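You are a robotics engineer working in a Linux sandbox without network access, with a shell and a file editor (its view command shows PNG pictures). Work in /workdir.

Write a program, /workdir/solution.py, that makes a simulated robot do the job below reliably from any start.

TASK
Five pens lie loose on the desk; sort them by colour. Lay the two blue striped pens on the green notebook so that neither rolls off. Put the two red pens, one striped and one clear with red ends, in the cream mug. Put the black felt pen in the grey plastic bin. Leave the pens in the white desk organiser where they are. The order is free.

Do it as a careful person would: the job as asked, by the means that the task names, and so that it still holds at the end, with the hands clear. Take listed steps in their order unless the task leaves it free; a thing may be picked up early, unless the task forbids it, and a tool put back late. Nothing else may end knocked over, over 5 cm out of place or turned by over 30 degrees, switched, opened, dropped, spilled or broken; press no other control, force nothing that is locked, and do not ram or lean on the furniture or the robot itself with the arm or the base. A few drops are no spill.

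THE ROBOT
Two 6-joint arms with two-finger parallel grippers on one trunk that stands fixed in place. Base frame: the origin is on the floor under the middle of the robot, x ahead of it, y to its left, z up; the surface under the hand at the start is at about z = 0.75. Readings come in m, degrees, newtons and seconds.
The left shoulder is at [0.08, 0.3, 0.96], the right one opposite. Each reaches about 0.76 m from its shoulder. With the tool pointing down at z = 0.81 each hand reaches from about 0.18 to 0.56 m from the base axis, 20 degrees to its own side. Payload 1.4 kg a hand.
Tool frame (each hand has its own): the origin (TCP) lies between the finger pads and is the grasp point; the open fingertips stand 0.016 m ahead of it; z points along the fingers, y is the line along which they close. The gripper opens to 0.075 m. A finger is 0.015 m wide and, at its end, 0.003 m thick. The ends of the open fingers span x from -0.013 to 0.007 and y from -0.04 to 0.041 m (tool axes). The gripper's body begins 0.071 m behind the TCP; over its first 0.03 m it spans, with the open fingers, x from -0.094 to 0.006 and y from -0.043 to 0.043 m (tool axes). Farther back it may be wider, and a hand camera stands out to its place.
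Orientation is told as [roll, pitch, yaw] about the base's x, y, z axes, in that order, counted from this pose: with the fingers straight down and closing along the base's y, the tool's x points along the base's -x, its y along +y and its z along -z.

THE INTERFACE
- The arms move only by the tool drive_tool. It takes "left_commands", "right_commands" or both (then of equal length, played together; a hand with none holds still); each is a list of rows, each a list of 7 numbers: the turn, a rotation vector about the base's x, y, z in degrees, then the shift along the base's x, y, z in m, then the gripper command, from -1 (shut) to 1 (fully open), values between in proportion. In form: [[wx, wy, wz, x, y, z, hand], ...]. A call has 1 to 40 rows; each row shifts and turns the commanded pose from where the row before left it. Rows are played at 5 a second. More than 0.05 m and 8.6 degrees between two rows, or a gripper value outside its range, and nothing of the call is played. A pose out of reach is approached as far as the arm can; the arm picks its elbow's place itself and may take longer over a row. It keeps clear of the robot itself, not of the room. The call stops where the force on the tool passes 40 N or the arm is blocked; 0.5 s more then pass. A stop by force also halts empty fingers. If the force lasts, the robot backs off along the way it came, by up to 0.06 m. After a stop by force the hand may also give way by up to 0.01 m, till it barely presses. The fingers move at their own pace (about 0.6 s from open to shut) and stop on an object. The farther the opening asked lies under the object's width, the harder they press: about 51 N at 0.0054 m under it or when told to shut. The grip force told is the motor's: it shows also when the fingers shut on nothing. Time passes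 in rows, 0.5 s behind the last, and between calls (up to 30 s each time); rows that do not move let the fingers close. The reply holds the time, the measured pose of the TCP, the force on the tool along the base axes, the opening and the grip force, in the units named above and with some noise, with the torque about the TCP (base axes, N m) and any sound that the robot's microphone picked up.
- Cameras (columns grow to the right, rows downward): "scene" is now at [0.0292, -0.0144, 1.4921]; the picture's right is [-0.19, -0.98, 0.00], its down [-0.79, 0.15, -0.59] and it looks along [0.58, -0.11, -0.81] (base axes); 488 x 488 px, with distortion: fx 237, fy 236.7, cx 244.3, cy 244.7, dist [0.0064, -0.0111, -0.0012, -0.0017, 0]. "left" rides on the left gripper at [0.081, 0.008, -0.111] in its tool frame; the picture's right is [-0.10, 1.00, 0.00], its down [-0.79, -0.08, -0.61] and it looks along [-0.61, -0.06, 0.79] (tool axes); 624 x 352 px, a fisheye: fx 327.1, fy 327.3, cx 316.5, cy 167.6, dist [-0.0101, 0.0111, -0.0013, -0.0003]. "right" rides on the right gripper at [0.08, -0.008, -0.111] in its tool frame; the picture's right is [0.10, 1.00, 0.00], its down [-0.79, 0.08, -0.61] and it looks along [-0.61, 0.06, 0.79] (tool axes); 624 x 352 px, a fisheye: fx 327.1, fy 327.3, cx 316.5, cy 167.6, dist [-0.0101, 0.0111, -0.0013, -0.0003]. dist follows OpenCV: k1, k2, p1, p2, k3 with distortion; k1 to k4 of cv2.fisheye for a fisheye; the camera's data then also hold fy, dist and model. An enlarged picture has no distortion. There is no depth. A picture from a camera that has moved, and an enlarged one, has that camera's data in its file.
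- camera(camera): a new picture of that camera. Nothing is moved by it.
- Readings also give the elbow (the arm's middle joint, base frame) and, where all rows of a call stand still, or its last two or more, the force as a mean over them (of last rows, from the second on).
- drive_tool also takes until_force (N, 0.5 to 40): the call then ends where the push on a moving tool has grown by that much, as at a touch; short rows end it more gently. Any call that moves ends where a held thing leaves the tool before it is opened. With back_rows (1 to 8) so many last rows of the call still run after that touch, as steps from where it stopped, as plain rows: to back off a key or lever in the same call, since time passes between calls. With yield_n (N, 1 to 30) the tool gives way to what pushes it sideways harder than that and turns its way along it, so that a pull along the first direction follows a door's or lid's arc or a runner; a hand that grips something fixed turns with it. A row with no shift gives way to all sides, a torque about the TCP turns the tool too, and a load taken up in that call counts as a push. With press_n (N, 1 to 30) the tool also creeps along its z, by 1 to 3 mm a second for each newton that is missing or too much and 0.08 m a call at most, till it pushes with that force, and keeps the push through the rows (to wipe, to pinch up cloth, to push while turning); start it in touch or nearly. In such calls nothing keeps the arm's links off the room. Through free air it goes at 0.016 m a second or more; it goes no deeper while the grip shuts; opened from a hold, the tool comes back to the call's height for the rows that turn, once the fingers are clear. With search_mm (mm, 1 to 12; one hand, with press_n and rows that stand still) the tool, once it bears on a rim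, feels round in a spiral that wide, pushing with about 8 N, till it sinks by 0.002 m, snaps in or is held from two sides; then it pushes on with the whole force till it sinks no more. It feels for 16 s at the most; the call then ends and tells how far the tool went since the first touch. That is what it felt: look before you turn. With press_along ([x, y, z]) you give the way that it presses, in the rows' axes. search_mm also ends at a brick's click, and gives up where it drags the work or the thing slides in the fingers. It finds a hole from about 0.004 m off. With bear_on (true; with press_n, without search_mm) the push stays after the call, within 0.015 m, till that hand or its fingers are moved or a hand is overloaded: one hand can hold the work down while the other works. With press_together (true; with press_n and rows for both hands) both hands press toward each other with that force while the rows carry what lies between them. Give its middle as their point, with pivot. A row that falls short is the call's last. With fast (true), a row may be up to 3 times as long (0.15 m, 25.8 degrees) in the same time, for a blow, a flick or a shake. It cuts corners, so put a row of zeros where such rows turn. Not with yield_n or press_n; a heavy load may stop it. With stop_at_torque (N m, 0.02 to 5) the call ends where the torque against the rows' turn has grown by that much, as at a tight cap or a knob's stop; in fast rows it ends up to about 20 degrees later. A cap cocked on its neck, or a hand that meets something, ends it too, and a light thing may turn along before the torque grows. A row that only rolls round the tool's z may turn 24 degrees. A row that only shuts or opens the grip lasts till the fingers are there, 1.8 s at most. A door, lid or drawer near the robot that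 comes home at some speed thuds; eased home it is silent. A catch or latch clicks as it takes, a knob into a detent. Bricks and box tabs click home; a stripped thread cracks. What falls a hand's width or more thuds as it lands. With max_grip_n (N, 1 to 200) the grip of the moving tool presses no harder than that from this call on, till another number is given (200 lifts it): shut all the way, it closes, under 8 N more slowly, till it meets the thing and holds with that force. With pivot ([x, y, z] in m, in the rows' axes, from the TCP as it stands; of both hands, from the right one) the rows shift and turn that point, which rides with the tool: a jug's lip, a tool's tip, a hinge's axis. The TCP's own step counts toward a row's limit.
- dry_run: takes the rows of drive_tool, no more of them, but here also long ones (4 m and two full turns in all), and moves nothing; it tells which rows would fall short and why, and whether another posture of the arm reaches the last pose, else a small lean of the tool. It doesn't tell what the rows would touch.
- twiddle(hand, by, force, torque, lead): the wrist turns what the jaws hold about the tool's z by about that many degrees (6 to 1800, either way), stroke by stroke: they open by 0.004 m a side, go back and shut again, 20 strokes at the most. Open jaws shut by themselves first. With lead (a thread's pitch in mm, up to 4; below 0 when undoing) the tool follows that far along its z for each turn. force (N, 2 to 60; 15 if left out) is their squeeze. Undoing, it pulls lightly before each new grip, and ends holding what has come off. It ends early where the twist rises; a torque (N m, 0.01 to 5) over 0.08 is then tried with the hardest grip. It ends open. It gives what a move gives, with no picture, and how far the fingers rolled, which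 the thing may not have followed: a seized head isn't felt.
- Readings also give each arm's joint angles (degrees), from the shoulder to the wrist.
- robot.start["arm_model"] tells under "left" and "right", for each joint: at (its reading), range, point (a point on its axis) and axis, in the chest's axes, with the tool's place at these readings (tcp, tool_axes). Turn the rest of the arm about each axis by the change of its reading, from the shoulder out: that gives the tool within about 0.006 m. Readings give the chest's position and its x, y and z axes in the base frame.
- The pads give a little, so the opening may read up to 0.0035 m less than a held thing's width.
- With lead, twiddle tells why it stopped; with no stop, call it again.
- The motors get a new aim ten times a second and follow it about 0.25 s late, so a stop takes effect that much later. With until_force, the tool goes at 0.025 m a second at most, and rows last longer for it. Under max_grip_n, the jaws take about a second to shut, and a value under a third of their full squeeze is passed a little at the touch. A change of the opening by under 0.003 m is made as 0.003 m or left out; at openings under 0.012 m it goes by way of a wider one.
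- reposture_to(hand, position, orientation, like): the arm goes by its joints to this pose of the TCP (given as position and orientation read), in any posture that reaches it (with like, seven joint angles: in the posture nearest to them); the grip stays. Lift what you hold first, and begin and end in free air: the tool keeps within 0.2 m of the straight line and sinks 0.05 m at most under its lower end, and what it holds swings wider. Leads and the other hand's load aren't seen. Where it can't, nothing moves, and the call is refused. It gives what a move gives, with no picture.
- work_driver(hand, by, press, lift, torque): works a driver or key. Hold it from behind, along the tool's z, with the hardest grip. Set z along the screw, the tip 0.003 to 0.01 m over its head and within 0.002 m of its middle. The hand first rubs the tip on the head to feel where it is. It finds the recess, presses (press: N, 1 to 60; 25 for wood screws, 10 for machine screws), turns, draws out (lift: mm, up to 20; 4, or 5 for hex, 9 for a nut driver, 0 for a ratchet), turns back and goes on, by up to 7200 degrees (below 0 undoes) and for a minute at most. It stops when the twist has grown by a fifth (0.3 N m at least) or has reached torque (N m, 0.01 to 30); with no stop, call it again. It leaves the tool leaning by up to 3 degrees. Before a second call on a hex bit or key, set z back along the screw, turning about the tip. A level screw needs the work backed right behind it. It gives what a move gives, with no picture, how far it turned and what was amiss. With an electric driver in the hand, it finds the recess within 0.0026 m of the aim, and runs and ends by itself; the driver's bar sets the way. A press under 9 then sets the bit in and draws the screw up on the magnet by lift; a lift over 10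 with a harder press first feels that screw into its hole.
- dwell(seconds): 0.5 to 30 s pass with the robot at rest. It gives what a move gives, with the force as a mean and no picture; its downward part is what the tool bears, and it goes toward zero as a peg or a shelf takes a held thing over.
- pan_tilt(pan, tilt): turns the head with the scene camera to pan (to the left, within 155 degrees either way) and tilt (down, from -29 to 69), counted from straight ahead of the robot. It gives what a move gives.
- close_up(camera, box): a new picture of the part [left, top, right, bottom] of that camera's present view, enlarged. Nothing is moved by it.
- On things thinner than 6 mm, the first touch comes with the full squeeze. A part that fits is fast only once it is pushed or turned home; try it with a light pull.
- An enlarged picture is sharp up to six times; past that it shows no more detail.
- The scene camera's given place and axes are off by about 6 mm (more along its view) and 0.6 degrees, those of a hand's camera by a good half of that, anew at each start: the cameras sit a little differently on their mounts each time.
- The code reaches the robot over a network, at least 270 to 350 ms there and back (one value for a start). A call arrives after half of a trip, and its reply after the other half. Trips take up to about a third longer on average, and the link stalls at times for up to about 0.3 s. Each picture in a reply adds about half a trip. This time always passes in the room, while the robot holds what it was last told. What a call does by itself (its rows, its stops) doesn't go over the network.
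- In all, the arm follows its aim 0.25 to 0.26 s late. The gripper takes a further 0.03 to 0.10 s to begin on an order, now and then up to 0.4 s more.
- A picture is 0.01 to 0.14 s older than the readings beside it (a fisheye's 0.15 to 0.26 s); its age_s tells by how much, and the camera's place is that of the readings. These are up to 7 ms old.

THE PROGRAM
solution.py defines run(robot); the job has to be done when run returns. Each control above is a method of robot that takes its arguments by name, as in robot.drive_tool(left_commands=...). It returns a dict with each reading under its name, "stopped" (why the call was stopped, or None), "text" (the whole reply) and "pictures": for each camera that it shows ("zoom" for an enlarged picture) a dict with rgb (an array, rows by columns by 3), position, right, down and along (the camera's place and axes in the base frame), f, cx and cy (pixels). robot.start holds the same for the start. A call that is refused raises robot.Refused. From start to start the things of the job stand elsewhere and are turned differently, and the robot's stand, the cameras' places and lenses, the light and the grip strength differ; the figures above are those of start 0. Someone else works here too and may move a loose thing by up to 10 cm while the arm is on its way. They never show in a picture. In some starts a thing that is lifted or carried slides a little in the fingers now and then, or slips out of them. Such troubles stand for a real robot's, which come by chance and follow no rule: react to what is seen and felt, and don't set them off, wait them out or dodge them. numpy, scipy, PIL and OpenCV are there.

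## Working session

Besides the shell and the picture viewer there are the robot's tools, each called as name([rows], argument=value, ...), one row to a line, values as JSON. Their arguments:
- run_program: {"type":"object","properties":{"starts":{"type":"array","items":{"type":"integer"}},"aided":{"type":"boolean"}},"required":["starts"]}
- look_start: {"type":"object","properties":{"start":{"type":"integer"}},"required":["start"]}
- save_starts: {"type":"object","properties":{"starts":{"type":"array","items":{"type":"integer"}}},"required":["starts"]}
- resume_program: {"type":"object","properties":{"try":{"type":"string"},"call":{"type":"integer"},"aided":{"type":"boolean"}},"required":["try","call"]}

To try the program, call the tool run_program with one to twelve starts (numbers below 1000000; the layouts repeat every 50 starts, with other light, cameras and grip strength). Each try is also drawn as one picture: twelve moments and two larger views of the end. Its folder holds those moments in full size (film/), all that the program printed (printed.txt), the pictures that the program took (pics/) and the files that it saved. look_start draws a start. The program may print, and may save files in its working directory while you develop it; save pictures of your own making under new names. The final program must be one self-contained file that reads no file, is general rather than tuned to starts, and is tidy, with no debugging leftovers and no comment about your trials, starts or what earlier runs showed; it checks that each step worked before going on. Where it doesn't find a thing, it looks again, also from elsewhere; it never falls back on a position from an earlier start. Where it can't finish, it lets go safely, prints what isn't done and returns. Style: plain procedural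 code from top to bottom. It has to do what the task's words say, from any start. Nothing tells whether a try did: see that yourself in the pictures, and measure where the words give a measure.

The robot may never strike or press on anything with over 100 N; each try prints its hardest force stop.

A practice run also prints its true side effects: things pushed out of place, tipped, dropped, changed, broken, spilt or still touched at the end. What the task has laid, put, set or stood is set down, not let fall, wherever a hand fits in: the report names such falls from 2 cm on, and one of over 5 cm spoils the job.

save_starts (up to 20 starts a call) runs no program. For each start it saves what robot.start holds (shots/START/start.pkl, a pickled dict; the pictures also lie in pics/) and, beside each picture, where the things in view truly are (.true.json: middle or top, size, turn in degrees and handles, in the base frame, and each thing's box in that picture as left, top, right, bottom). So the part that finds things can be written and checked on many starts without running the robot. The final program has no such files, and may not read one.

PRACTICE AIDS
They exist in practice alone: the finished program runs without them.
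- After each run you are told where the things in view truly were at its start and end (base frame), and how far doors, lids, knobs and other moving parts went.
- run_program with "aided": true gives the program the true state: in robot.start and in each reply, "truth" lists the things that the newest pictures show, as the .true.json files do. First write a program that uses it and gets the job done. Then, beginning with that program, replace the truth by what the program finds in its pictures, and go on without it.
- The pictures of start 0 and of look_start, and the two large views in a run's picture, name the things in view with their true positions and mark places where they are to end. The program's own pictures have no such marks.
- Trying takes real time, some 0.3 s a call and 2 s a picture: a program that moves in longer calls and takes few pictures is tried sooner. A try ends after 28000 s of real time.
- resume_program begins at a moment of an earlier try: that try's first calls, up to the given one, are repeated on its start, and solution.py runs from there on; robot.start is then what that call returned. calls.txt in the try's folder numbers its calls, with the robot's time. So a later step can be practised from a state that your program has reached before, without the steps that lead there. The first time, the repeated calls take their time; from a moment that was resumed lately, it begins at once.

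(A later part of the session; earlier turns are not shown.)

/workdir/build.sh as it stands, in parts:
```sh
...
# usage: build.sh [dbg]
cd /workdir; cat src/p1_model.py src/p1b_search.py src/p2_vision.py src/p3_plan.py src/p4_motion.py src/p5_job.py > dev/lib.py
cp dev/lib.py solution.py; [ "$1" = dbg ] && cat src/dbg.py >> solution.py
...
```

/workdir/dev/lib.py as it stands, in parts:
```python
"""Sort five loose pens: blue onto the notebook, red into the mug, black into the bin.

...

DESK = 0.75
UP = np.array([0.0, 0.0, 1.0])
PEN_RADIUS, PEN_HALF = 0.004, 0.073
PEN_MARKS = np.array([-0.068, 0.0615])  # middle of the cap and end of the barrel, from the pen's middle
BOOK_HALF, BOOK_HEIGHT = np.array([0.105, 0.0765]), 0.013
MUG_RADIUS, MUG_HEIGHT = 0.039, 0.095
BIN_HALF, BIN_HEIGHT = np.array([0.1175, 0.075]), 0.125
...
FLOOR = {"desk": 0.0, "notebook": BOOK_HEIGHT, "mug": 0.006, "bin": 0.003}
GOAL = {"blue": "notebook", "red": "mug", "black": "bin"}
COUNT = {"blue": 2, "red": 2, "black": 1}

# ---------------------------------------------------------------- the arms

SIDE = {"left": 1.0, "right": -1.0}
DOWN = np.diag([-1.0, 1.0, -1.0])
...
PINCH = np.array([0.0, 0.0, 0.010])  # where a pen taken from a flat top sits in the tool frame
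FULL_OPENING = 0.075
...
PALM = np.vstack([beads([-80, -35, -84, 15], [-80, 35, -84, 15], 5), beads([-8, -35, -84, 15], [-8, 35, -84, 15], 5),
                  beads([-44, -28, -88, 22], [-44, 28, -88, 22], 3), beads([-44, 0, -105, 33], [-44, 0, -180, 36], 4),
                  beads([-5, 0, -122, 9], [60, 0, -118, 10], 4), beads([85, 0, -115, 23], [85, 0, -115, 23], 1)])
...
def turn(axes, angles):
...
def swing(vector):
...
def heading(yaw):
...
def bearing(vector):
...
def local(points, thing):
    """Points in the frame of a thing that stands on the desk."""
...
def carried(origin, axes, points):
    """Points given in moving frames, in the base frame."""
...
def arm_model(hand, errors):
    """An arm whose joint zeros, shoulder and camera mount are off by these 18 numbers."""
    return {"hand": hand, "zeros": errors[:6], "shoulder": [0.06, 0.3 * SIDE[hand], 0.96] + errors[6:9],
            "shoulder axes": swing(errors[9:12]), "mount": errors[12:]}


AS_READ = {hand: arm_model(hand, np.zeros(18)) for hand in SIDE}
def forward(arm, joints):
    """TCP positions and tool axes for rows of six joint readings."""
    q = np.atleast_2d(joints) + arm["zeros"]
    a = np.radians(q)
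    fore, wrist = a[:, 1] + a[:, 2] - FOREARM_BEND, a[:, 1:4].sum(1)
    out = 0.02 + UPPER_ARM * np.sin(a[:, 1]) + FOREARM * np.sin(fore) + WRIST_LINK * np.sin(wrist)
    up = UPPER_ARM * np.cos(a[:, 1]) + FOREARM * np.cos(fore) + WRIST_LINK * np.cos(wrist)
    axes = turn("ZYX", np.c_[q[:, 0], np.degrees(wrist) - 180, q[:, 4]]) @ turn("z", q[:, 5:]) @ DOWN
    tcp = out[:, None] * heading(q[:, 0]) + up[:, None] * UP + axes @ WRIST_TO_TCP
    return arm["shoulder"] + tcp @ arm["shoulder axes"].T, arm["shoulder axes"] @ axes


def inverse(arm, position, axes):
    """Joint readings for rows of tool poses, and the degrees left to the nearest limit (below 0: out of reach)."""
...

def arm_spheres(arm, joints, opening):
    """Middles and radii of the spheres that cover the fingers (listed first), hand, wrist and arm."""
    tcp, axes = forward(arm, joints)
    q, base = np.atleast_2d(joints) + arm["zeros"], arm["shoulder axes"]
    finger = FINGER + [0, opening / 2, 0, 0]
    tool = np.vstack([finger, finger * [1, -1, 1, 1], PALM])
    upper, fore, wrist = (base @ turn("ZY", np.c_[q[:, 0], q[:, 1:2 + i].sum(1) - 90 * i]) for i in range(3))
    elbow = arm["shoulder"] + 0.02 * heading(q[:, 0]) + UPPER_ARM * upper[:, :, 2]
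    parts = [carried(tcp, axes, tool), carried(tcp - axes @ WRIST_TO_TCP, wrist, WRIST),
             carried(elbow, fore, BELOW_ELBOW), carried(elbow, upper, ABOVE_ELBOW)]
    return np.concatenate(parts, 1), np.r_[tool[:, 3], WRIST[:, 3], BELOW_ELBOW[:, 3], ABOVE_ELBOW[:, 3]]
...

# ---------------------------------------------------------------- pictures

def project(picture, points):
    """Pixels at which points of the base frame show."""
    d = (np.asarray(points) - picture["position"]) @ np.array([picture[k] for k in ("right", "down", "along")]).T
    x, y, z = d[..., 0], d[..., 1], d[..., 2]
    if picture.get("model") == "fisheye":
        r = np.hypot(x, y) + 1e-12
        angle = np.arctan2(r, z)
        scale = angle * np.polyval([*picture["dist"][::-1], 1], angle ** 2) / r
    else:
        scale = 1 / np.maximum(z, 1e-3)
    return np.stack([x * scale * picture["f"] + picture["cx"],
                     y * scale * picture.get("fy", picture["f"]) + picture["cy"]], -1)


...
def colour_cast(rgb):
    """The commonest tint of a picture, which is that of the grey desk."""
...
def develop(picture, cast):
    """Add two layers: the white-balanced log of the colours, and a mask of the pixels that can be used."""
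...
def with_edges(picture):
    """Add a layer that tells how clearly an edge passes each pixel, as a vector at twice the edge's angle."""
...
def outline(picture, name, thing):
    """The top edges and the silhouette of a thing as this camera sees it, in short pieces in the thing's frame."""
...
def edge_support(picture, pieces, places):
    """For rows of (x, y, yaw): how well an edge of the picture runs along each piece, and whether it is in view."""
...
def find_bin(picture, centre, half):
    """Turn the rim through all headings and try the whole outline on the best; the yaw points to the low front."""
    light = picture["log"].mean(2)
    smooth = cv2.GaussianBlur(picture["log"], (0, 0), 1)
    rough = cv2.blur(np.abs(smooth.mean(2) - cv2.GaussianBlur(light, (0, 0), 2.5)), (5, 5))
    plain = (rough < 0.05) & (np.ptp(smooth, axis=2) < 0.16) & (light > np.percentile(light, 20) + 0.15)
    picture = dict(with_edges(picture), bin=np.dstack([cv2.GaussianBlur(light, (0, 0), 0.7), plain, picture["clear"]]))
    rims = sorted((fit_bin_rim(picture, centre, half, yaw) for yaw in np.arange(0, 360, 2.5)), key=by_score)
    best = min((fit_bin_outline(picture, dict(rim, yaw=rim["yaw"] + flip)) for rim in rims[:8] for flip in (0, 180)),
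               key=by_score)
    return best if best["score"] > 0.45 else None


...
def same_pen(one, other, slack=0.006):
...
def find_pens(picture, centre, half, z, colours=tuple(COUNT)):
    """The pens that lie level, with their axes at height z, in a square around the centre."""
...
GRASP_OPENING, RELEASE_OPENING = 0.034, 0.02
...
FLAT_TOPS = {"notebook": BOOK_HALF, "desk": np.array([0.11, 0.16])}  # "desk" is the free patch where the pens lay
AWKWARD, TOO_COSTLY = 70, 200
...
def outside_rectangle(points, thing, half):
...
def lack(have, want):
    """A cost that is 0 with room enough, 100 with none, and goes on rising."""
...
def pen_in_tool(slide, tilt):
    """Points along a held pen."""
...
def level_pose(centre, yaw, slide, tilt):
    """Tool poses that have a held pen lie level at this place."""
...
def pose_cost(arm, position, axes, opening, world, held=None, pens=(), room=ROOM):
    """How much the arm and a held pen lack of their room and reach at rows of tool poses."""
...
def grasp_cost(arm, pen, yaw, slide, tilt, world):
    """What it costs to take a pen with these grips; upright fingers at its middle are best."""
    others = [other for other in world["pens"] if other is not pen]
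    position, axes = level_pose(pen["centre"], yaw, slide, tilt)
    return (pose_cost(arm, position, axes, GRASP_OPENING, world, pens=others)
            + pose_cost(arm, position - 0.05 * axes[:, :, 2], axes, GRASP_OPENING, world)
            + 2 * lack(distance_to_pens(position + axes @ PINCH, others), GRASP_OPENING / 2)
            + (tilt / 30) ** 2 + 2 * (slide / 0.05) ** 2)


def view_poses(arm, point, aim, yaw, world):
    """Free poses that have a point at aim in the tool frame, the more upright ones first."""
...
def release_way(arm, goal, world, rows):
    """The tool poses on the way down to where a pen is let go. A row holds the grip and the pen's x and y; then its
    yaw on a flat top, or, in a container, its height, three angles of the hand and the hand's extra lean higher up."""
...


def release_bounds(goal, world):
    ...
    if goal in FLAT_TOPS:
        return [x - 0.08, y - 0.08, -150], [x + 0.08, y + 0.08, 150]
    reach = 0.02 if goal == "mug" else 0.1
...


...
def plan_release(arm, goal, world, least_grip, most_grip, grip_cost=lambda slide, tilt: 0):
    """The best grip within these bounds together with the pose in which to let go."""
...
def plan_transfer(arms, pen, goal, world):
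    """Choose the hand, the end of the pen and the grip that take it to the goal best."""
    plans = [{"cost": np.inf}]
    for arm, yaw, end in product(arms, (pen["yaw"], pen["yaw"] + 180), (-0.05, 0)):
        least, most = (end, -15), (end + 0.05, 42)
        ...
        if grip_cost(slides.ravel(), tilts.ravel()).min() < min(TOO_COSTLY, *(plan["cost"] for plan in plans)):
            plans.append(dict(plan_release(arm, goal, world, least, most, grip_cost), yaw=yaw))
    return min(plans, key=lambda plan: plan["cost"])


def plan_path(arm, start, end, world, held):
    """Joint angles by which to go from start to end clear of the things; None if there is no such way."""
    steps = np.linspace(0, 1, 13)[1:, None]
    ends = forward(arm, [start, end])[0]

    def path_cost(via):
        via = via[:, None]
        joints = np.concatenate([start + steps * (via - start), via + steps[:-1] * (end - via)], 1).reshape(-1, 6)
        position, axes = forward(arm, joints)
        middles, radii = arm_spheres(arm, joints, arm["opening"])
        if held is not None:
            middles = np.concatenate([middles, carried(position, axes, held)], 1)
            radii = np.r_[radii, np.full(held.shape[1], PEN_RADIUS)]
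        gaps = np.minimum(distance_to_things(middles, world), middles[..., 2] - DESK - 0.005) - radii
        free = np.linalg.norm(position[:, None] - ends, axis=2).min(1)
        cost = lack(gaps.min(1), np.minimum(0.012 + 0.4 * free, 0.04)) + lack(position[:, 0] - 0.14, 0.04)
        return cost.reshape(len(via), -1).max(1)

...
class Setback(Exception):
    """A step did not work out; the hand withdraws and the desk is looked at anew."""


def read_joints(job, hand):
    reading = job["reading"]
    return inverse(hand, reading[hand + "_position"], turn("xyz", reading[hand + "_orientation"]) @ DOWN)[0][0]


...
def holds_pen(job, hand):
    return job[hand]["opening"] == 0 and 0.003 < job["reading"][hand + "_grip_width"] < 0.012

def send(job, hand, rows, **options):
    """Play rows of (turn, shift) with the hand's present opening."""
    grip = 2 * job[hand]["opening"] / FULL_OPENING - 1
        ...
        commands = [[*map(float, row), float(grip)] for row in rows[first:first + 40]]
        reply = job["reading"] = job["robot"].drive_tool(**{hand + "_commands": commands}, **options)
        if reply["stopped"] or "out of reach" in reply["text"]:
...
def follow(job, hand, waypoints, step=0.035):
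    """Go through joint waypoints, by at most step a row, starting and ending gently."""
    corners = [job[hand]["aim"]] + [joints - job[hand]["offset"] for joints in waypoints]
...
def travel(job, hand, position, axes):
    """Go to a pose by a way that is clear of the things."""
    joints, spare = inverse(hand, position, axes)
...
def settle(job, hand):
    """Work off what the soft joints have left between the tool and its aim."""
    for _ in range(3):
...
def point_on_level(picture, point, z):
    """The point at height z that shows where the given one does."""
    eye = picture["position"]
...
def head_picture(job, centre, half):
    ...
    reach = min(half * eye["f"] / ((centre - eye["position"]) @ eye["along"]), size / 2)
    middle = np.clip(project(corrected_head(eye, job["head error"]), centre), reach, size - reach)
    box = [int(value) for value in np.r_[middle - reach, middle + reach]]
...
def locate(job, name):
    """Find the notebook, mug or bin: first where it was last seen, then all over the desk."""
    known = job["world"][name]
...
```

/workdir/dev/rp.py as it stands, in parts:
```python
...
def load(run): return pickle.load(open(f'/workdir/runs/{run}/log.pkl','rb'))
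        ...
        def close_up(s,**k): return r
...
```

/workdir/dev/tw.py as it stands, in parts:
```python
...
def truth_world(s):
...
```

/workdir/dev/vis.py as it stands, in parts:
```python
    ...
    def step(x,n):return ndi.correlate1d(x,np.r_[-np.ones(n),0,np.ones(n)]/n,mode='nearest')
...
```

```bash
cd /workdir && python3 - <<'E'
p='src/p1_model.py'; s=open(p).read()
s=s.replace('''def arm_spheres(arm, joints, opening):
    """Middles and radii of the spheres that cover the fingers (listed first), hand, wrist and arm."""''','''def arm_spheres(arm, joints, opening, held=None):
    """Middles and radii of the spheres that cover the fingers (listed first), the hand, its pen and the arm."""''')
s=s.replace('''    tool = np.vstack([finger, finger * [1, -1, 1, 1], PALM])
''','''    tool = np.vstack([finger, finger * [1, -1, 1, 1], PALM])
    if held is not None:
        tool = np.vstack([tool, np.insert(held[0], 3, PEN_RADIUS, axis=1)])
''')
open(p,'w').write(s)
p='src/p3_plan.py'; s=open(p).read()
s=s.replace('''    others = [other for other in world["pens"] if other is not pen]
''','').replace("pens=others",'pens=world["pens"]').replace("axes @ PINCH, others)",'axes @ PINCH, world["pens"])')
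s=s.replace('''    plans = [{"cost": np.inf}]
''','''    world = dict(world, pens=[other for other in world["pens"] if other is not pen])
    plans = [{"cost": np.inf}]
''').replace("grip_cost), yaw=yaw))","grip_cost), pen=pen, yaw=yaw))")
s=s.replace('''        position, axes = forward(arm, joints)
        middles, radii = arm_spheres(arm, joints, arm["opening"])
        if held is not None:
            middles = np.concatenate([middles, carried(position, axes, held)], 1)
            radii = np.r_[radii, np.full(held.shape[1], PEN_RADIUS)]
''','''        position = forward(arm, joints)[0]
        middles, radii = arm_spheres(arm, joints, arm["opening"], held)
''').replace("lack(position[:, 0] - 0.14, 0.04)","lack(position[:, 0] - nearest, 0.04)").replace('''    ends = forward(arm, [start, end])[0]
''','''    ends = forward(arm, [start, end])[0]
    nearest = 0.14 if held is None else ends[:, 0].min() - 0.07  # off the trunk; a pen stays over the desk
''')
s=s.replace('''        return [x - 0.08, y - 0.08, -150], [x + 0.08, y + 0.08, 150]''','''        yaw = 150 if goal == "notebook" else 20
        return [x - 0.08, y - 0.08, -yaw], [x + 0.08, y + 0.08, yaw]''')
open(p,'w').write(s)
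E
cat > src/p4_motion.py <<'E'


# ---------------------------------------------------------------- moving

class Setback(Exception):
    """A step did not work out; the hand withdraws and the desk is looked at anew."""


def read_joints(job, arm):
    hand, reading = arm["hand"], job["reading"]
    return inverse(AS_READ[hand], reading[hand + "_position"], turn("xyz", reading[hand + "_orientation"]) @ DOWN)[0][0]


def tool_pose(job, arm):
    position, axes = forward(arm, read_joints(job, arm))
    return position[0], axes[0]


def holds_pen(job, arm):
    return arm["opening"] == 0 and 0.003 < job["reading"][arm["hand"] + "_grip_width"] < 0.011


def held_pen(job, arm):
    return pen_in_tool(*arm["grip"]) if holds_pen(job, arm) else None


def send(job, arm, rows):
    """Play rows of (turn, shift) with the hand's present opening."""
    grip = 2 * arm["opening"] / FULL_OPENING - 1
    for first in range(0, len(rows), 40):
        commands = [[*map(float, row), float(grip)] for row in rows[first:first + 40]]
        reply = job["reading"] = job["robot"].drive_tool(**{arm["hand"] + "_commands": commands})
        if reply["stopped"]:
            arm["aim"] = read_joints(job, arm)
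            raise Setback(reply["stopped"])


def rows_between(arm, joints):
    positions, axes = forward(AS_READ[arm["hand"]], joints)
    turns = Rotation.from_matrix(axes[1:] @ axes[:-1].transpose(0, 2, 1)).as_rotvec(degrees=True)
    return np.c_[turns, np.diff(positions, axis=0)]


def follow(job, arm, waypoints, step):
    """Go through joint waypoints, by at most step a row, starting and ending gently."""
    corners = [arm["aim"], *waypoints]
    fine = np.vstack([corners[0]] + [np.linspace(a, b, 41)[1:] for a, b in zip(corners, corners[1:])])
    rows = rows_between(arm, fine)
    efforts = np.maximum(np.linalg.norm(rows[:, :3], axis=1) / 7.5, np.linalg.norm(rows[:, 3:], axis=1) / step)
    effort = np.r_[0, np.cumsum(efforts + 1e-9)]
    pace = np.r_[0, 0.4, np.ones(int(effort[-1]) + 1), 0.4, 0]
    marks = np.cumsum(pace) / pace.sum() * effort[-1]
    arm["aim"] = corners[-1]
    send(job, arm, rows_between(arm, np.array([np.interp(marks, effort, column) for column in fine.T]).T))


def travel(job, arm, position, axes):
    """Go to a pose by a way that is clear of the things."""
    joints, spare = inverse(arm, position, axes)
    held = held_pen(job, arm)
    path = spare[0] > 0 and plan_path(arm, read_joints(job, arm), joints[0], job["world"], held)
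    if not path:
        raise Setback(f"there is no free way for the {arm['hand']} hand")
    follow(job, arm, path, 0.045 if held is None else 0.02)


def glide(job, arm, poses, step=0.012):
    """Go through near poses in straight lines."""
    waypoints = [arm["aim"]]
    parts = np.linspace(0, 1, 5)[1:, None]
    for position, axes in poses:
        (start,), (start_axes,) = forward(arm, waypoints[-1])
        rotation = Rotation.from_matrix(axes @ start_axes.T).as_rotvec(degrees=True)
        joints, spare = inverse(arm, start + parts * (position - start), swing(parts * rotation) @ start_axes)
        if spare.min() < -1:
            raise Setback(f"the {arm['hand']} hand can't go straight there")
        waypoints += list(joints)
    follow(job, arm, waypoints, step)


def settle(job, arm):
    """Work off what the soft joints have left between the tool and its aim."""
    for _ in range(3):
        row = rows_between(arm, [read_joints(job, arm), arm["aim"]])[0]
        if np.linalg.norm(row[3:]) > 0.02 or np.linalg.norm(row[:3]) > 6:
            raise Setback(f"something holds the {arm['hand']} hand back")
        if np.linalg.norm(row[3:]) < 0.002 and np.linalg.norm(row[:3]) < 1:
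            return
        send(job, arm, [0.8 * row, np.zeros(6)])


def set_opening(job, arm, opening):
    arm["opening"] = opening
    send(job, arm, np.zeros((3, 6)))


def touch_down(job, arm, position, axes, beyond):
    """Lower the tool to a pose, and at most so far beyond it, until it stays behind its command; True if it did."""
    glide(job, arm, [(position + 0.018 * UP, axes)])
    settle(job, arm)
    glide(job, arm, [(position + 0.008 * UP, axes)])
    top = tool_pose(job, arm)[0][2]
    for lowered in np.arange(0.002, 0.009 + beyond, 0.002):
        send(job, arm, [[0, 0, 0, 0, 0, -0.002], np.zeros(6), np.zeros(6)])
        arm["aim"] = read_joints(job, arm)
        behind = lowered - (top - tool_pose(job, arm)[0][2])
        if behind > 0.004:
            send(job, arm, [[0, 0, 0, 0, 0, behind]])
            return True
    return False


def park(job, arm):
    """Take the hand aside, out of the head camera's view; with a pen it stays over the desk."""
    side = SIDE[arm["hand"]]
    travel(job, arm, np.array([0.42 if holds_pen(job, arm) else 0.24, 0.52 * side, 0.96]), turn("z", 50 * side) @ DOWN)


def withdraw(job, arm):
    """Go back up the way that the hand came down, and park it."""
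    for _ in range(3):
        position, axes = tool_pose(job, arm)
        way_up, arm["way down"] = [pose for pose in arm["way down"][::-1] if pose[0][2] > position[2]], []
        try:
            glide(job, arm, way_up)
            return park(job, arm)
        except Setback:
            position, axes = tool_pose(job, arm)
            arm["way down"] = [(position + 0.05 * UP + 0.06 * (arm["shoulder"] - position), axes)]
    raise Setback(f"the {arm['hand']} hand can't get clear")


# ---------------------------------------------------------------- looking

def moved_camera(picture, position, rotation):
    return dict(picture, position=position, **{key: rotation @ picture[key] for key in ("right", "down", "along")})


def corrected_head(picture, error):
    return moved_camera(picture, picture["position"] + error[:3], swing(error[3:]))


def corrected_hand(picture, arm):
    (read,), (read_axes,) = forward(AS_READ[arm["hand"]], picture["joints"])
    (tcp,), (axes,) = forward(arm, picture["joints"])
    position = tcp + axes @ (read_axes.T @ (picture["position"] - read) + arm["mount"][:3])
    return moved_camera(picture, position, axes @ swing(arm["mount"][3:]) @ read_axes.T)


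def point_on_level(picture, point, z):
    """The point at height z that shows where the given one does."""
    eye = picture["position"]
    return eye + (point - eye) * ((z - eye[2]) / (point[..., 2:] - eye[2]))


def without_arms(job, picture):
    """Mask out what the arms hide."""
    for arm in job["arms"]:
        (middles,), radii = arm_spheres(arm, read_joints(job, arm), arm["opening"], held_pen(job, arm))
        depths = sight_lines(picture, middles)[:, 2]
        for (column, row), radius, depth in zip(project(picture, middles), radii, depths):
            if depth > 0.07:
                cv2.circle(picture["clear"], (int(column), int(row)), int((radius / depth + 0.012) * picture["f"]), 0, -1)
    return picture


def head_picture(job, centre, half):
    """An enlarged head picture of a place."""
    eye = job["eye"]
    size = eye["rgb"].shape[0]
    reach = min(half * eye["f"] / sight_lines(eye, centre)[2], size / 2)
    middle = np.clip(project(corrected_head(eye, job["head error"]), centre), reach, size - reach)
    box = [int(value) for value in np.r_[middle - reach, middle + reach]]
    raw = job["robot"].close_up(camera="scene", box=box)["pictures"]["zoom"]
    return without_arms(job, dict(develop(corrected_head(raw, job["head error"]), job["cast"]), raw=raw))


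def hand_picture(job, arm, position, axes):
    """A picture from the open hand at this pose."""
    arm["opening"] = FULL_OPENING
    travel(job, arm, position, axes)
    send(job, arm, np.zeros((1, 6)))
    raw = dict(job["robot"].camera(camera=arm["hand"])["pictures"][arm["hand"]], joints=read_joints(job, arm))
    return without_arms(job, dict(develop(corrected_hand(raw, arm), colour_cast(raw["rgb"])), raw=raw))


def look_near(job, name, centre):
    half = 0.2 if name == "mug" else 0.26
    picture = head_picture(job, centre + 0.05 * UP, half)
    found = FINDERS[name](picture, centre, half)
    return found and dict(found, picture=picture)


def locate(job, name):
    """Find the notebook, mug or bin: first where it was last seen, then all over the desk."""
    known = job["world"][name]
    found = known and look_near(job, name, known["centre"])
    if found and found["score"] > 0.7 * known["score"] and np.linalg.norm(found["centre"] - known["centre"]) < 0.02:
        return found
    for half in 0.5, 0.7:
        rough = FINDERS[name](head_picture(job, DESK_MIDDLE, half + 0.05), DESK_MIDDLE, half)
        found = rough and look_near(job, name, rough["centre"])
        if found:
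            return found
    return known


def add_pens(world, picture, centre, half):
    """Note the pens that a picture shows beyond doubt, each at the height of what it lies on."""
    for pen in find_pens(picture, centre, half, DESK + PEN_RADIUS):
        pen.update(support="desk", picture=picture)
        for name, size in ("notebook", BOOK_HALF), ("bin", BIN_HALF):
            raised = point_on_level(picture, pen["centre"], DESK + FLOOR[name] + PEN_RADIUS)
            if world[name] and outside_rectangle(raised, world[name], size) < 0:
                pen.update(support=name, centre=raised)
        over_rim = point_on_level(picture, pen["marks"], DESK + MUG_HEIGHT)
        in_mug = world["mug"] and np.hypot(*local(over_rim, world["mug"]).T[:2]).min() < MUG_RADIUS
        whole = abs(np.linalg.norm(pen["marks"][1] - pen["marks"][0]) - np.ptp(PEN_MARKS)) < 0.007
        distinct = pen["score"] > (0.55 if pen["colour"] == "black" else 0.35)
        if whole and distinct and not in_mug and not any(same_pen(known, pen) for known in world["pens"]):
            world["pens"].append(pen)


def survey(job):
    """Find everything anew with the head camera; pens are sought in wide pictures and measured in close ones."""
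    world = job["world"]
    for name in FINDERS:
        world[name] = locate(job, name)
    world["pens"] = []
    for side in SIDE.values():
        centre = DESK_MIDDLE + [-0.04, 0.24 * side, 0]
        for rough in find_pens(head_picture(job, centre, 0.38), centre, 0.38, DESK + PEN_RADIUS):
            if not any(same_pen(known, rough) for known in world["pens"]):
                add_pens(world, head_picture(job, rough["centre"], 0.17), rough["centre"], 0.17)


def missing(job):
    """What is neither in view nor known to be in its container."""
    colours = [pen["colour"] for pen in job["world"]["pens"]]
    return ([name for name in FINDERS if not job["world"][name]]
            + [f"{colour} pen" for colour in COUNT if colours.count(colour) + job["put away"][colour] < COUNT[colour]])


def look_from_elsewhere(job):
    """Seek what is missing in closer head pictures, then with the hand cameras, which see behind and into things."""
    world = job["world"]
    places = [DESK_MIDDLE + [x, y, 0] for x in (0.1, -0.12) for y in (0, 0.2, -0.2, 0.4, -0.4)]
    for place in places:
        if missing(job):
            add_pens(world, head_picture(job, place, 0.2), place, 0.2)
    for arm in job["arms"]:
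        for place in places:
            poses = view_poses(arm, place, np.array([-0.09, 0, 0.22]), bearing(place - arm["shoulder"]), world)
            if poses and missing(job) and place[1] * SIDE[arm["hand"]] >= 0:
                picture = hand_picture(job, arm, *poses[0])
                for name, finder in FINDERS.items():
                    found = not world[name] and finder(picture, place, 0.25)
                    if found:
                        world[name] = dict(found, picture=head_picture(job, found["centre"], 0.26))
                add_pens(world, picture, place, 0.2)
        park(job, arm)


def has_moved(job, name):
    """Whether the edges that a thing showed when it was located are gone, as far as the arm leaves them in view."""
    thing = job["world"][name]
    pieces, place = outline(thing["picture"], name, thing), np.r_[thing["centre"][:2], thing["yaw"]][None]
    before, seen_before = edge_support(with_edges(thing["picture"]), pieces, place)
    now, seen = edge_support(with_edges(head_picture(job, thing["centre"] + 0.05 * UP, 0.23)), pieces, place)
    weights = np.maximum(before, 0) * seen_before * seen
    return weights.sum() > 4 and (weights * now).sum() < 0.6 * (weights * before).sum()


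# ---------------------------------------------------------------- tying the arms to the head camera

def pair_up(pens, seen):
    """Match seen pens to known ones under the smallest common shift that matches the most."""
    shifts = [pen["centre"] - one["centre"] for pen in pens for one in seen if pen["colour"] == one["colour"]]
    options = [[(i, one["marks"]) for i, pen in enumerate(pens) for one in seen
                if same_pen(pen, dict(one, centre=one["centre"] + shift), 0.02)]
               for shift in sorted(shifts, key=np.linalg.norm) if np.linalg.norm(shift) < 0.1]
    return max(options, key=len, default=[])


def fit_errors(job, pens, sightings):
    """Fit the errors of the head camera and the arms, and the pens' places, to all sightings of the pens."""
    arm_spread = [0.5, 1.2, 1.2, 3, 3, 3] + [0.015] * 3 + [1.2] * 3 + [0.0035] * 3 + [0.4] * 3
    spread = np.array([0.006] * 3 + [0.6] * 3 + 2 * arm_spread + [0.05, 0.05, 5] * len(pens))
    places = np.array([[*pen["centre"][:2], pen["yaw"]] for pen in pens])
    around_home = 0.06 * np.vstack([np.eye(3), -np.eye(3)])  # where the readings of the TCP's place are nearly right
    home_joints = [inverse(AS_READ[arm["hand"]], arm["home"] + around_home, [DOWN] * 6)[0] for arm in job["arms"]]

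    def unpack(scaled):
        values = scaled * spread
        models = {hand: arm_model(hand, errors) for hand, errors in zip(SIDE, values[6:42].reshape(2, 18))}
        return values[:6], models, places + values[42:].reshape(-1, 3)

    def residuals(scaled):
        head, models, lying = unpack(scaled)
        axes = heading(lying[:, 2])[:, None]
        marks = (lying * [1, 1, 0])[:, None] + PEN_MARKS[:, None] * axes
        parts = []
        for camera, raw, indices, lines in sightings:
            picture = corrected_head(raw, head) if camera == "head" else corrected_hand(raw, models[camera])
            points = picture["position"] + lines @ camera_axes(picture)
            off = point_on_level(picture, points, DESK + PEN_RADIUS) - marks[indices]
            parts += [(off * axes[indices]).sum(2) / [0.0015, 0.003], (off * np.cross(UP, axes[indices])).sum(2) / 0.001]
        misses = np.concatenate(parts).ravel()
        at_home = [forward(models[arm["hand"]], joints)[0] - arm["home"] - around_home
                   for arm, joints in zip(job["arms"], home_joints)]
        return np.r_[scaled, np.ravel(at_home) / 0.006, misses / (1 + (misses / 2) ** 2) ** 0.3]

    job["head error"], models, lying = unpack(least_squares(residuals, np.zeros(len(spread)), max_nfev=40).x)
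    for arm in job["arms"]:
        arm.update(models[arm["hand"]])
    for pen, (x, y, yaw) in zip(pens, lying):
        pen.update(centre=np.array([x, y, DESK + PEN_RADIUS]), yaw=yaw)


def calibrate(job):
    """Show the coloured pens to both hand cameras from several sides."""
    world = job["world"]
    pens = [pen for pen in world["pens"]
            if pen["colour"] != "black" and pen["support"] == "desk" and "joints" not in pen["picture"]]
    sightings = [("head", pen["picture"]["raw"], [i], sight_lines(pen["picture"], pen["marks"][None]))
                 for i, pen in enumerate(pens)]
    middle = np.median([pen["centre"] for pen in world["pens"]], 0)
    for arm in job["arms"]:
        side = SIDE[arm["hand"]]
        for yaw, tilt, roll in (0, 35, 0), (40, 10, -15), (0, 0, 0), (-45, 30, 10), (-85, 10, 15), (-40, 55, -15):
            axes = turn("ZYX", [yaw * side, -tilt, roll * side]) @ DOWN
            position = middle - axes @ np.array([-0.05, 0, 0.18])
            if pose_cost(arm, position, axes, FULL_OPENING, world)[0] > 1:
                continue
            picture = hand_picture(job, arm, position, axes)
            pairs = pair_up(pens, find_pens(picture, middle, 0.26, DESK + PEN_RADIUS, ("red", "blue")))
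            if len(pairs) > 1:
                indices, marks = zip(*pairs)
                sightings.append((arm["hand"], picture["raw"], list(indices), sight_lines(picture, np.array(marks))))
                fit_errors(job, pens, sightings)
        park(job, arm)
E
cat > src/p5_job.py <<'E'


# ---------------------------------------------------------------- the job

def see_again(job, arm, pen, yaw):
    """Measure a pen with the hand that is about to take it."""
    for pose in view_poses(arm, pen["centre"], np.array([-0.055, 0, 0.115]), yaw, job["world"])[:9:4]:
        seen = find_pens(hand_picture(job, arm, *pose), pen["centre"], 0.13, pen["centre"][2], [pen["colour"]])
        seen = [one for one in seen if np.linalg.norm(one["centre"] - pen["centre"]) < 0.015
                and abs((one["yaw"] - yaw + 90) % 180 - 90) < 10]
        if seen:
            return min(seen, key=lambda one: np.linalg.norm(one["centre"] - pen["centre"]))
    raise Setback(f"the {pen['colour']} pen is not where it was")


def pick(job, plan):
    arm, grip, world = plan["arm"], plan["grip"], job["world"]
    pen = see_again(job, arm, plan["pen"], plan["yaw"])
    yaw = plan["yaw"] + (pen["yaw"] - plan["yaw"] + 90) % 180 - 90
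    (position,), (axes,) = level_pose(pen["centre"], yaw, *grip)
    above = (position - 0.05 * axes[:, 2], axes)
    arm.update({"opening": GRASP_OPENING, "grip": grip, "colour": pen["colour"]})
    travel(job, arm, *above)
    arm["way down"] = [above]
    if not touch_down(job, arm, position, axes, 0.02):
        raise Setback("the fingers felt nothing under them")
    set_opening(job, arm, 0)
    if not holds_pen(job, arm):
        set_opening(job, arm, GRASP_OPENING)
        raise Setback("the fingers did not close on a pen")
    world["pens"] = [other for other in world["pens"] if other is not plan["pen"]]
    glide(job, arm, [above], 0.01)
    arm["way down"] = []


def place(job, plan):
    arm, goal, way = plan["arm"], plan["goal"], plan["way"]
    travel(job, arm, *way[0])
    settle(job, arm)
    if goal != "desk" and has_moved(job, goal):
        raise Setback(f"the {goal} is not where it was")
    arm["way down"] = way[:-1]
    glide(job, arm, way[:-1])
    if not touch_down(job, arm, *way[-1], 0.02 if goal in FLAT_TOPS else 0.008) and goal in FLAT_TOPS:
        raise Setback("the fingers felt nothing under them")
    if not holds_pen(job, arm):
        raise Setback("the pen is no longer in the fingers")
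    set_opening(job, arm, RELEASE_OPENING)


def attempt(job, step, *arguments):
    """Carry out a step and tell whether it worked; after a setback both hands are taken aside."""
    try:
        step(job, *arguments)
        return True
    except Setback as setback:
        print("Setback:", setback)
    for arm in job["arms"]:
        withdraw(job, arm)
    return False


def lies_at_goal(pen, world):
    if pen["support"] != GOAL[pen["colour"]]:
        return False
    points = pen["centre"] + np.outer([-PEN_HALF, 0, PEN_HALF], heading(pen["yaw"]))
    return pen["support"] == "bin" or (outside_rectangle(points, world["notebook"], BOOK_HALF) < [0, -0.025, 0]).all()


def pens_to_sort(world):
    """The pens still to be moved, colour by colour, those nearest to their goal first."""
    pens = [pen for pen in world["pens"] if world[GOAL[pen["colour"]]] and not lies_at_goal(pen, world)]
    return sorted(pens, key=lambda pen: (list(GOAL).index(pen["colour"]),
                                         np.linalg.norm(pen["centre"] - world[GOAL[pen["colour"]]]["centre"])))


def plan_for_lying_pen(job, pen):
    """Take the pen straight to its goal, or first to the free patch of desk if that gives a far better grip."""
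    world, goal = job["world"], GOAL[pen["colour"]]
    plan = plan_transfer(job["arms"], pen, goal, world)
    if plan["cost"] > AWKWARD:
        detour = plan_transfer(job["arms"], pen, "desk", world)
        if detour["cost"] < plan["cost"]:
            position, axes = detour["way"][-1]
            points = position + pen_in_tool(*detour["grip"])[0] @ axes.T
            moved = dict(pen, centre=points.mean(0), yaw=bearing(points[-1] - points[0]))
            later = dict(world, pens=[other for other in world["pens"] if other is not pen])
            if detour["cost"] + plan_transfer(job["arms"], moved, goal, later)["cost"] < 0.7 * plan["cost"]:
                return detour
    return plan


def plan_for_held_pen(job, arm, go_on):
    """Go on to the goal with the present grip if that is wanted and easy; otherwise lay the pen on the desk."""
    plan = plan_release(arm, GOAL[arm["colour"]], job["world"], arm["grip"], arm["grip"])
    return plan if go_on and plan["cost"] < AWKWARD else plan_release(arm, "desk", job["world"], arm["grip"], arm["grip"])


def has_arrived(goal, before, after):
    """Whether the desk looks as it should once a pen has been let go at this goal."""
    if goal in FLAT_TOPS:
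        return goal == "desk" or (sum(lies_at_goal(pen, after) for pen in after["pens"])
                                  > sum(lies_at_goal(pen, before) for pen in before["pens"]))
    if len(pens_to_sort(after)) > len(pens_to_sort(before)):
        return False
    if goal == "mug":
        return after[goal]["score"] < before[goal]["score"] - 0.01  # the pen stands out and hides some of the cream
    return np.linalg.norm(after[goal]["centre"] - before[goal]["centre"]) < 0.03


def move_pen(job, plan):
    """Carry out a plan, look at the result and tell whether it worked."""
    if plan["cost"] > TOO_COSTLY:
        print("Setback: there is no safe way to move this pen")
        survey(job)
        return False
    arm, goal = plan["arm"], plan["goal"]
    let_go = (holds_pen(job, arm) or attempt(job, pick, plan)) and attempt(job, place, plan)
    withdraw(job, arm)
    before = dict(job["world"])
    survey(job)
    arrived = let_go and has_arrived(goal, before, job["world"])
    if arrived and goal not in FLAT_TOPS:
        job["put away"][arm["colour"]] += 1
    return arrived


def sort_pens(job):
    """Move pen after pen; when it is time to give up, a pen that is still held is laid on the desk."""
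    failures = 0
    for move in range(MOST_MOVES + 2):
        giving_up = move >= MOST_MOVES or failures >= MOST_FAILURES
        holders = [arm for arm in job["arms"] if holds_pen(job, arm)]
        if holders:
            plan = plan_for_held_pen(job, holders[0], failures < 2 and not giving_up)
        else:
            if missing(job):
                attempt(job, look_from_elsewhere)
            pens = pens_to_sort(job["world"])
            if giving_up or not pens:
                return
            plan = plan_for_lying_pen(job, pens[failures // 2 % len(pens)])
        failures = 0 if move_pen(job, plan) else failures + 1


def prepare(job):
    """Clear the head camera's view, find the things and calibrate."""
    for arm in job["arms"]:
        arm.update({"aim": read_joints(job, arm), "home": tool_pose(job, arm)[0], "opening": FULL_OPENING, "way down": []})
    for arm in job["arms"]:
        withdraw(job, arm)
    job["robot"].pan_tilt(pan=0, tilt=58)
    job["eye"] = job["robot"].camera(camera="scene")["pictures"]["scene"]
    job["cast"] = colour_cast(head_picture(job, DESK_MIDDLE, 0.38)["rgb"])
    survey(job)
    if missing(job):
        attempt(job, look_from_elsewhere)
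    if not job["world"]["pens"]:
        raise Setback("no loose pen was found")
    attempt(job, calibrate)
    middle = np.median([pen["centre"] for pen in job["world"]["pens"]], 0)
    job["world"]["desk"] = {"centre": middle + [0.01, 0, 0], "yaw": 0.0}
    survey(job)


def run(robot):
    job = {"robot": robot, "reading": robot.start, "head error": np.zeros(6), "cast": np.zeros(3),
           "arms": [dict(model) for model in AS_READ.values()], "put away": dict.fromkeys(COUNT, 0),
           "world": {"notebook": None, "mug": None, "bin": None, "pens": []}}
    try:
        prepare(job)
        sort_pens(job)
    except (Setback, robot.Refused) as reason:
        print("Stopped:", reason)
    undone = ([f"a {pen['colour']} pen still lies on the {pen['support']}" for pen in pens_to_sort(job["world"])]
              + [f"a {name} was not found" for name in missing(job)])
    print("Not done: " + "; ".join(undone) if undone else "All five pens are sorted.")
E
python3 - <<'E'
p='src/p2_vision.py'; s=open(p).read()
s=s.replace('''def project(picture, points):
    """Pixels at which points of the base frame show."""
    d = (np.asarray(points) - picture["position"]) @ np.array([picture[k] for k in ("right", "down", "along")]).T
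    x, y, z = d[..., 0], d[..., 1], d[..., 2]
''','''def camera_axes(picture):
    return np.array([picture["right"], picture["down"], picture["along"]])


def sight_lines(picture, points):
    """Points of the base frame in the camera's own frame."""
    return (points - picture["position"]) @ camera_axes(picture).T


def project(picture, points):
    """Pixels at which points of the base frame show."""
    x, y, z = np.moveaxis(sight_lines(picture, points), -1, 0)
''')
s=s.replace('''    return best if best["score"] > 0.45 else None
''','''    return best if best["score"] > 0.5 else None


FINDERS = {"notebook": find_notebook, "mug": find_mug, "bin": find_bin}
''')
open(p,'w').write(s)
p='src/p1_model.py'; s=open(p).read()
s=s.replace('''DESK = 0.75
''','''DESK = 0.75
DESK_MIDDLE = np.array([0.53, 0.0, DESK])  # of the part that the arms can reach
''').replace('''"black": 1}
''','''"black": 1}
MOST_MOVES, MOST_FAILURES = 24, 10  # in all, and in a row
''')
open(p,'w').write(s)
E
cat > src/dbg.py <<'E'


# ======== development wrapper
import pickle, time, copy, builtins
_LOG = []
_ST = {"truth": [], "job": None, "last": {}, "inhand": None, "pens": []}
np.set_printoptions(suppress=True, linewidth=200)
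_F = open("dbg.txt", "w")


def _p(*a):
    builtins.print(f"[{len(_LOG) - 1}]", *a, file=_F, flush=True)


def print(*a):
    builtins.print(*a)
    _p(*a)


def _true_pen(job, arm):
    p, R = tool_pose(job, arm)
    pts = p + pen_in_tool(*arm["grip"])[0] @ R.T
    pens = [t for t in _ST["truth"] if t["name"].endswith(" pen")]
    if not pens:
        return None, ""
    t = min(pens, key=lambda t: np.linalg.norm(t["centre"] - pts.mean(0)))
    inc = np.degrees(np.arccos(abs(pts[0, 2] - pts[-1, 2]) / 0.142))
    e = (t["centre"] - pts.mean(0)) * 1000
    tl = t.get("tilt", 0)
    return np.r_[R.T @ e, min(tl, 180 - tl) - inc], f"err {e.round()} tool {(R.T @ e).round()} tilt {tl}/{inc:.0f} z {t['centre'][2]} foot {t['foot_top_z'][0]} w {job['reading'][arm['hand'] + '_grip_width']}"


class _Spy:
    def __init__(self, robot):
        self._r, self.start, self.Refused = robot, robot.start, robot.Refused

    def __getattr__(self, name):
        def call(**kw):
            r = getattr(self._r, name)(**kw)
            job = _ST["job"]
            state = job and copy.deepcopy({k: job[k] for k in ("arms", "head error", "cast")})
            pics = {k: dict(v, rgb=cv2.imencode(".png", v["rgb"])[1]) for k, v in r.get("pictures", {}).items()}
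            _LOG.append((name, kw, dict({k: v for k, v in r.items() if k != "text"}, pictures=pics), state))
            _ST["truth"] = r.get("truth", [])
            for t in _ST["truth"]:
                if t["name"] in ("mug", "parts bin", "notebook"):
                    old = _ST["last"].get(t["name"])
                    if old and np.linalg.norm(np.subtract(old["centre"], t["centre"])) > 0.0025:
                        _p(f"!! {t['name']} moved {old['centre']} {old['yaw']} -> {t['centre']} {t['yaw']}", [r.get(h + "_position") for h in SIDE])
                    _ST["last"][t["name"]] = t
            if r.get("stopped") or "sound" in r["text"] or "out of reach" in r["text"]:
                _p("!!", r.get("stopped"), [l[:150] for l in r["text"].split("\n") if "sound" in l or "out of reach" in l], [r.get(h + "_position") for h in SIDE])
            if job and name == "drive_tool":
                j = dict(job, reading=r)
                hold = [a for a in job["arms"] if "opening" in a and holds_pen(j, a)]
                e, text = _true_pen(j, hold[0]) if hold else (None, "")
                if e is not None and _ST["inhand"] is not None and 6 < np.linalg.norm(e - _ST["inhand"]) and max(np.abs(e[:3]).max(), np.abs(_ST["inhand"][:3]).max()) < 40:
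                    _p("!! in hand", _ST["inhand"].round(), "->", text)
                _ST["inhand"] = e
                f = max(np.linalg.norm(r[h + "_contact_force"]) for h in SIDE)
                if f > 14:
                    _p("!! force", round(f))
            return r
        return call


def _wrap(name, before=None, after=None):
    f = globals()[name]

    def g(*a, **k):
        if before:
            before(*a, **k)
        out = f(*a, **k)
        if after:
            after(out, *a, **k)
        return out
    globals()[name] = g


def _after_survey(_, job):
    w, out = job["world"], ""
    for k in FINDERS:
        t = _ST["last"].get("parts bin" if k == "bin" else k)
        c = np.array(t["centre"]) - (0.019 * heading(t["yaw"]) if k == "mug" else 0) if t else np.zeros(3)
        out += f" {k[:3]} " + (f"{((w[k]['centre'] - c)[:2] * 1000).round()} y{(w[k]['yaw'] - (t['yaw'] - 90 * (k != 'mug') if t else 0) + 180) % 360 - 180:.0f} {w[k]['score']:.2f}" if w[k] else "None")
    _p(f"survey t={job['reading']['clock']:.0f}", out, " ".join(f"{p['colour'][:3]}/{p['support'][0]}({p['centre'][0] * 1000:.0f},{p['centre'][1] * 1000:.0f},{p['yaw']:.0f},{p['score']:.1f})" for p in w["pens"]))


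def _before_move(job, plan):
    if "arm" in plan:
        P, A = plan["way"][-1]
        pts = P + pen_in_tool(*plan["grip"])[0] @ A.T
        _p("plan", plan.get("pen", {}).get("colour"), plan["goal"], plan["arm"]["hand"], round(plan.get("yaw", 0)), plan["grip"].round(3), "cost", round(plan["cost"]), "com", pts.mean(0).round(3), inverse(plan["arm"], P, A)[0][0].round())


def _after_support(out, picture, pieces, places):
    if len(places) == 1:
        _ST["sup"] = _ST.get("sup", [])[-1:] + [out]


def _after_moved(out, job, name):
    (b, sb), (n, s) = _ST["sup"]
    w = np.maximum(b, 0) * sb * s
    _p("   moved?", out, f"weight {w.sum():.0f}/{np.maximum(b, 0).sum():.0f} ratio {(w * n).sum() / ((w * b).sum() + 1e-9):.2f}")


_wrap("withdraw", before=lambda job, *a, **k: _ST.update(job=job))
_wrap("survey", after=_after_survey)
_wrap("look_from_elsewhere", before=lambda job: _p("!! elsewhere", missing(job)), after=_after_survey)
_wrap("move_pen", before=_before_move, after=lambda out, *a: out or _p("!! not arrived"))
_wrap("edge_support", after=_after_support)
_wrap("has_moved", after=_after_moved)
_wrap("calibrate", after=lambda _, job: _p("cal", *[(a["zeros"].round(1).tolist(), ((a["shoulder"] - AS_READ[a["hand"]]["shoulder"]) * 1000).round().tolist()) for a in job["arms"]]))
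_wrap("see_again", before=lambda *a: _ST.update(n=len(_LOG)), after=lambda out, job, arm, pen, yaw: _ST.update(sees=f"sees {((out['centre'] - pen['centre'])[:2] * 1000).round(1)} views {(len(_LOG) - _ST['n']) // 3}"))
_wrap("touch_down", after=lambda out, job, arm, position, *a: _ST.update(touch=f"touch {out} {1000 * (tool_pose(job, arm)[0][2] - position[2]):.0f}"))
_wrap("pick", after=lambda _, job, plan: _p("   picked", _ST["sees"], _ST["touch"], _true_pen(job, plan["arm"])[1]))
_wrap("set_opening", before=lambda job, arm, o: o > 0 and holds_pen(job, arm) and _p("   release", _ST["touch"], _true_pen(job, arm)[1]))
_run = run


def run(robot):
    try:
        _run(_Spy(robot))
    finally:
        pickle.dump(_LOG, open("log.pkl", "wb"))
E
bash build.sh dbg; python3 -m pyflakes dev/lib.py 2>/dev/null; df -h /workdir | tail -1; du -sh runs
cd dev; cat > t17.py <<'E'
# replay the old start-3 calibration pictures through the new fit
import pickle,time,lib
from lib import *
from tw import *
np.set_printoptions(suppress=True,linewidth=200)
for run,k in (('006_start3',(13,14)),('006_start12',(12,13,14))):
    log=pickle.load(open(f'../runs/{run}/log.pkl','rb')); w=truth_world(int(run[9:])); cast=log[-1][3]['cast']
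    job={'arms':[dict(m,home=np.array([.4,.3*SIDE[h],.892]),opening=.075) for h,m in AS_READ.items()],'head error':np.zeros(6)}
    W=dict(w,pens=[]); mid=w['pens'][2]['centre']
    for i in range(12,21):
        if 'zoom' in log[i][2].get('pictures',{}) and log[i][2]['pictures']['zoom']['f']>900:
            raw=log[i][2]['pictures']['zoom']; p=dict(develop(raw,cast),raw=raw); c=point_on_level(p,p['position']+p['along']+p['right']*(244-p['cx'])/p['f']+p['down']*(244-p['cy'])/p['f'],.754)
            add_pens(W,p,c,.17); print(i,[(q['centre'][:2].round(2),round(float(q['score']),2)) for q in find_pens(p,c,.17,.754,['black'])])
    pens=[p for p in W['pens'] if p['colour']!='black']
    S=[("head", pen["picture"]["raw"], [i], sight_lines(pen["picture"], pen["marks"][None])) for i, pen in enumerate(pens)]
    for i,(n,kw,r,st) in enumerate(log[:45]):
        if 'left_position' in r: job['reading']=r
        if n=='camera' and kw['camera'] in SIDE:
            arm=job['arms'][kw['camera']=='right']; raw=dict(r['pictures'][arm['hand']],joints=read_joints(job,arm))
            pic=without_arms(job,dict(develop(corrected_hand(raw,arm),colour_cast(raw['rgb'])),raw=raw))
            if i==24: cv2.imwrite('a.png',(pic['rgb']*(.4+.6*pic['clear'][...,None])+[60,0,0]*(1-pic['clear'][...,None]))[...,::-1].astype(np.uint8))
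            pairs=pair_up(pens,find_pens(pic,mid,.26,.754,('red','blue'))); t=time.time()
            if len(pairs)>1:
                idx,m=zip(*pairs); S.append((arm['hand'],raw,list(idx),sight_lines(pic,np.array(m)))); fit_errors(job,pens,S)
            print(arm['hand'][0],len(pairs),((np.mean([p['centre'] for p in pens],0)-mid)[:2]*1000).round(1),f'{time.time()-t:.0f}s',end='; ')
    print(); print([(a['zeros'].round(1),((a['shoulder']-AS_READ[a['hand']]['shoulder'])*1000).round()) for a in job['arms']])
    for i,(n,kw,r,st) in enumerate(log):
        for arm in job['arms']:
            h=arm['hand']
            if n=='drive_tool' and st and 'grip' in st[h] and st[h]['opening']==0:
                job['reading']=r; p,R=tool_pose(job,arm); c=p+pen_in_tool(*st[h]['grip'])[0].mean(0)@R.T; t=[t for t in r['truth'] if 'felt' in t['name']]
                if t: print(i,((t[0]['centre']-c)*1000).round(),end=' ')
    p=develop(corrected_head(log[10][2]['pictures']['zoom'],job['head error']),cast); print('\nbin true-est',((w['bin']['centre']-find_bin(p,w['bin']['centre'],.26)['centre'])*1000).round(1))
E
python3 t17.py
```

```text
1339 solution.py
/dev/vda        252G  1.9G   80G   3% /
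443M	runs
12 [(array([0.38, 0.03]), 1.01)]
13 [(array([0.38, 0.03]), 0.99)]
14 [(array([0.29, 0.42]), 0.26)]
16 [(array([ 0.66, -0.32]), 0.28)]
17 []
18 [(array([ 0.69, -0.49]), 0.32), (array([ 0.71, -0.54]), 0.31), (array([ 0.65, -0.42]), 0.28)]
19 [(array([ 0.55, -0.54]), 0.47), (array([ 0.71, -0.54]), 0.33), (array([ 0.69, -0.61]), 0.31), (array([ 0.61, -0.62]), 0.3), (array([ 0.76, -0.54]), 0.29), (array([ 0.6 , -0.55]), 0.28)]
20 [(array([ 0.71, -0.54]), 0.31), (array([ 0.65, -0.41]), 0.31), (array([ 0.72, -0.4 ]), 0.3), (array([ 0.69, -0.5 ]), 0.28), (array([ 0.6 , -0.55]), 0.26)]
l 1 [11.4 -2.5] 0s; l 4 [4.3 0.6] 0s; l 4 [ 1.  -1.1] 0s; l 3 [ 2.2 -1.6] 0s; l 2 [ 2.  -2.2] 1s; r 2 [ 0.3 -0.9] 1s; r 2 [ 0.  -0.8] 1s; r 4 [-0.5 -0.9] 1s; r 3 [ 0.1 -1.5] 1s; r 1 [ 0.1 -1.5] 0s; 
[(array([ 0. , -0. ,  0.7, -1.1,  0.4,  0.5]), array([-1., -1.,  2.])), (array([-0. ,  0.5,  1. ,  3.8, -0. ,  1.6]), array([21.,  2., -1.]))]
71 [-0.  1. -3.] 72 [-9. -1. -3.] 75 [-9.  0. -8.] 76 [-10.   8. -13.] 
bin true-est [0.9 2.7 0. ]
12 [(array([0.42, 0.02]), 1.01)]
13 [(array([0.42, 0.02]), 0.95)]
14 [(array([0.26, 0.34]), 0.28), (array([0.32, 0.43]), 0.27)]
16 []
17 [(array([ 0.71, -0.33]), 0.37), (array([ 0.73, -0.5 ]), 0.3), (array([ 0.76, -0.54]), 0.29)]
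l 1 [-1.5 -6.8] 0s; l 3 [-4.3 -6. ] 0s; l 4 [-3.4 -3.2] 0s; l 3 [-2.5 -0.4] 1s; l 3 [-2.8  0.3] 1s; r 2 [-1.4  0.4] 1s; r 4 [-1.8  1.4] 1s; r 2 [-1.4  1.5] 1s; r 2 [-1.3  0.8] 1s; 
[(array([ 0. ,  0.5,  0.6, -0.3, -0.4,  0.6]), array([2., 1., 2.])), (array([-0. , -0.3,  0.5,  0.1,  0.6, -0.1]), array([ 1., -1., -3.]))]
65 [ 1. -1. -2.] 66 [-2. -2.  1.] 67 [-3. -2.  2.] 70 [-1. -1.  2.] 71 [-1. -2.  2.] 72 [-1. -2.  2.] 73 [-1. -1.  1.] 74 [-1. -2.  1.] 
bin true-est [ 0.5 -1.3  0. ]
```

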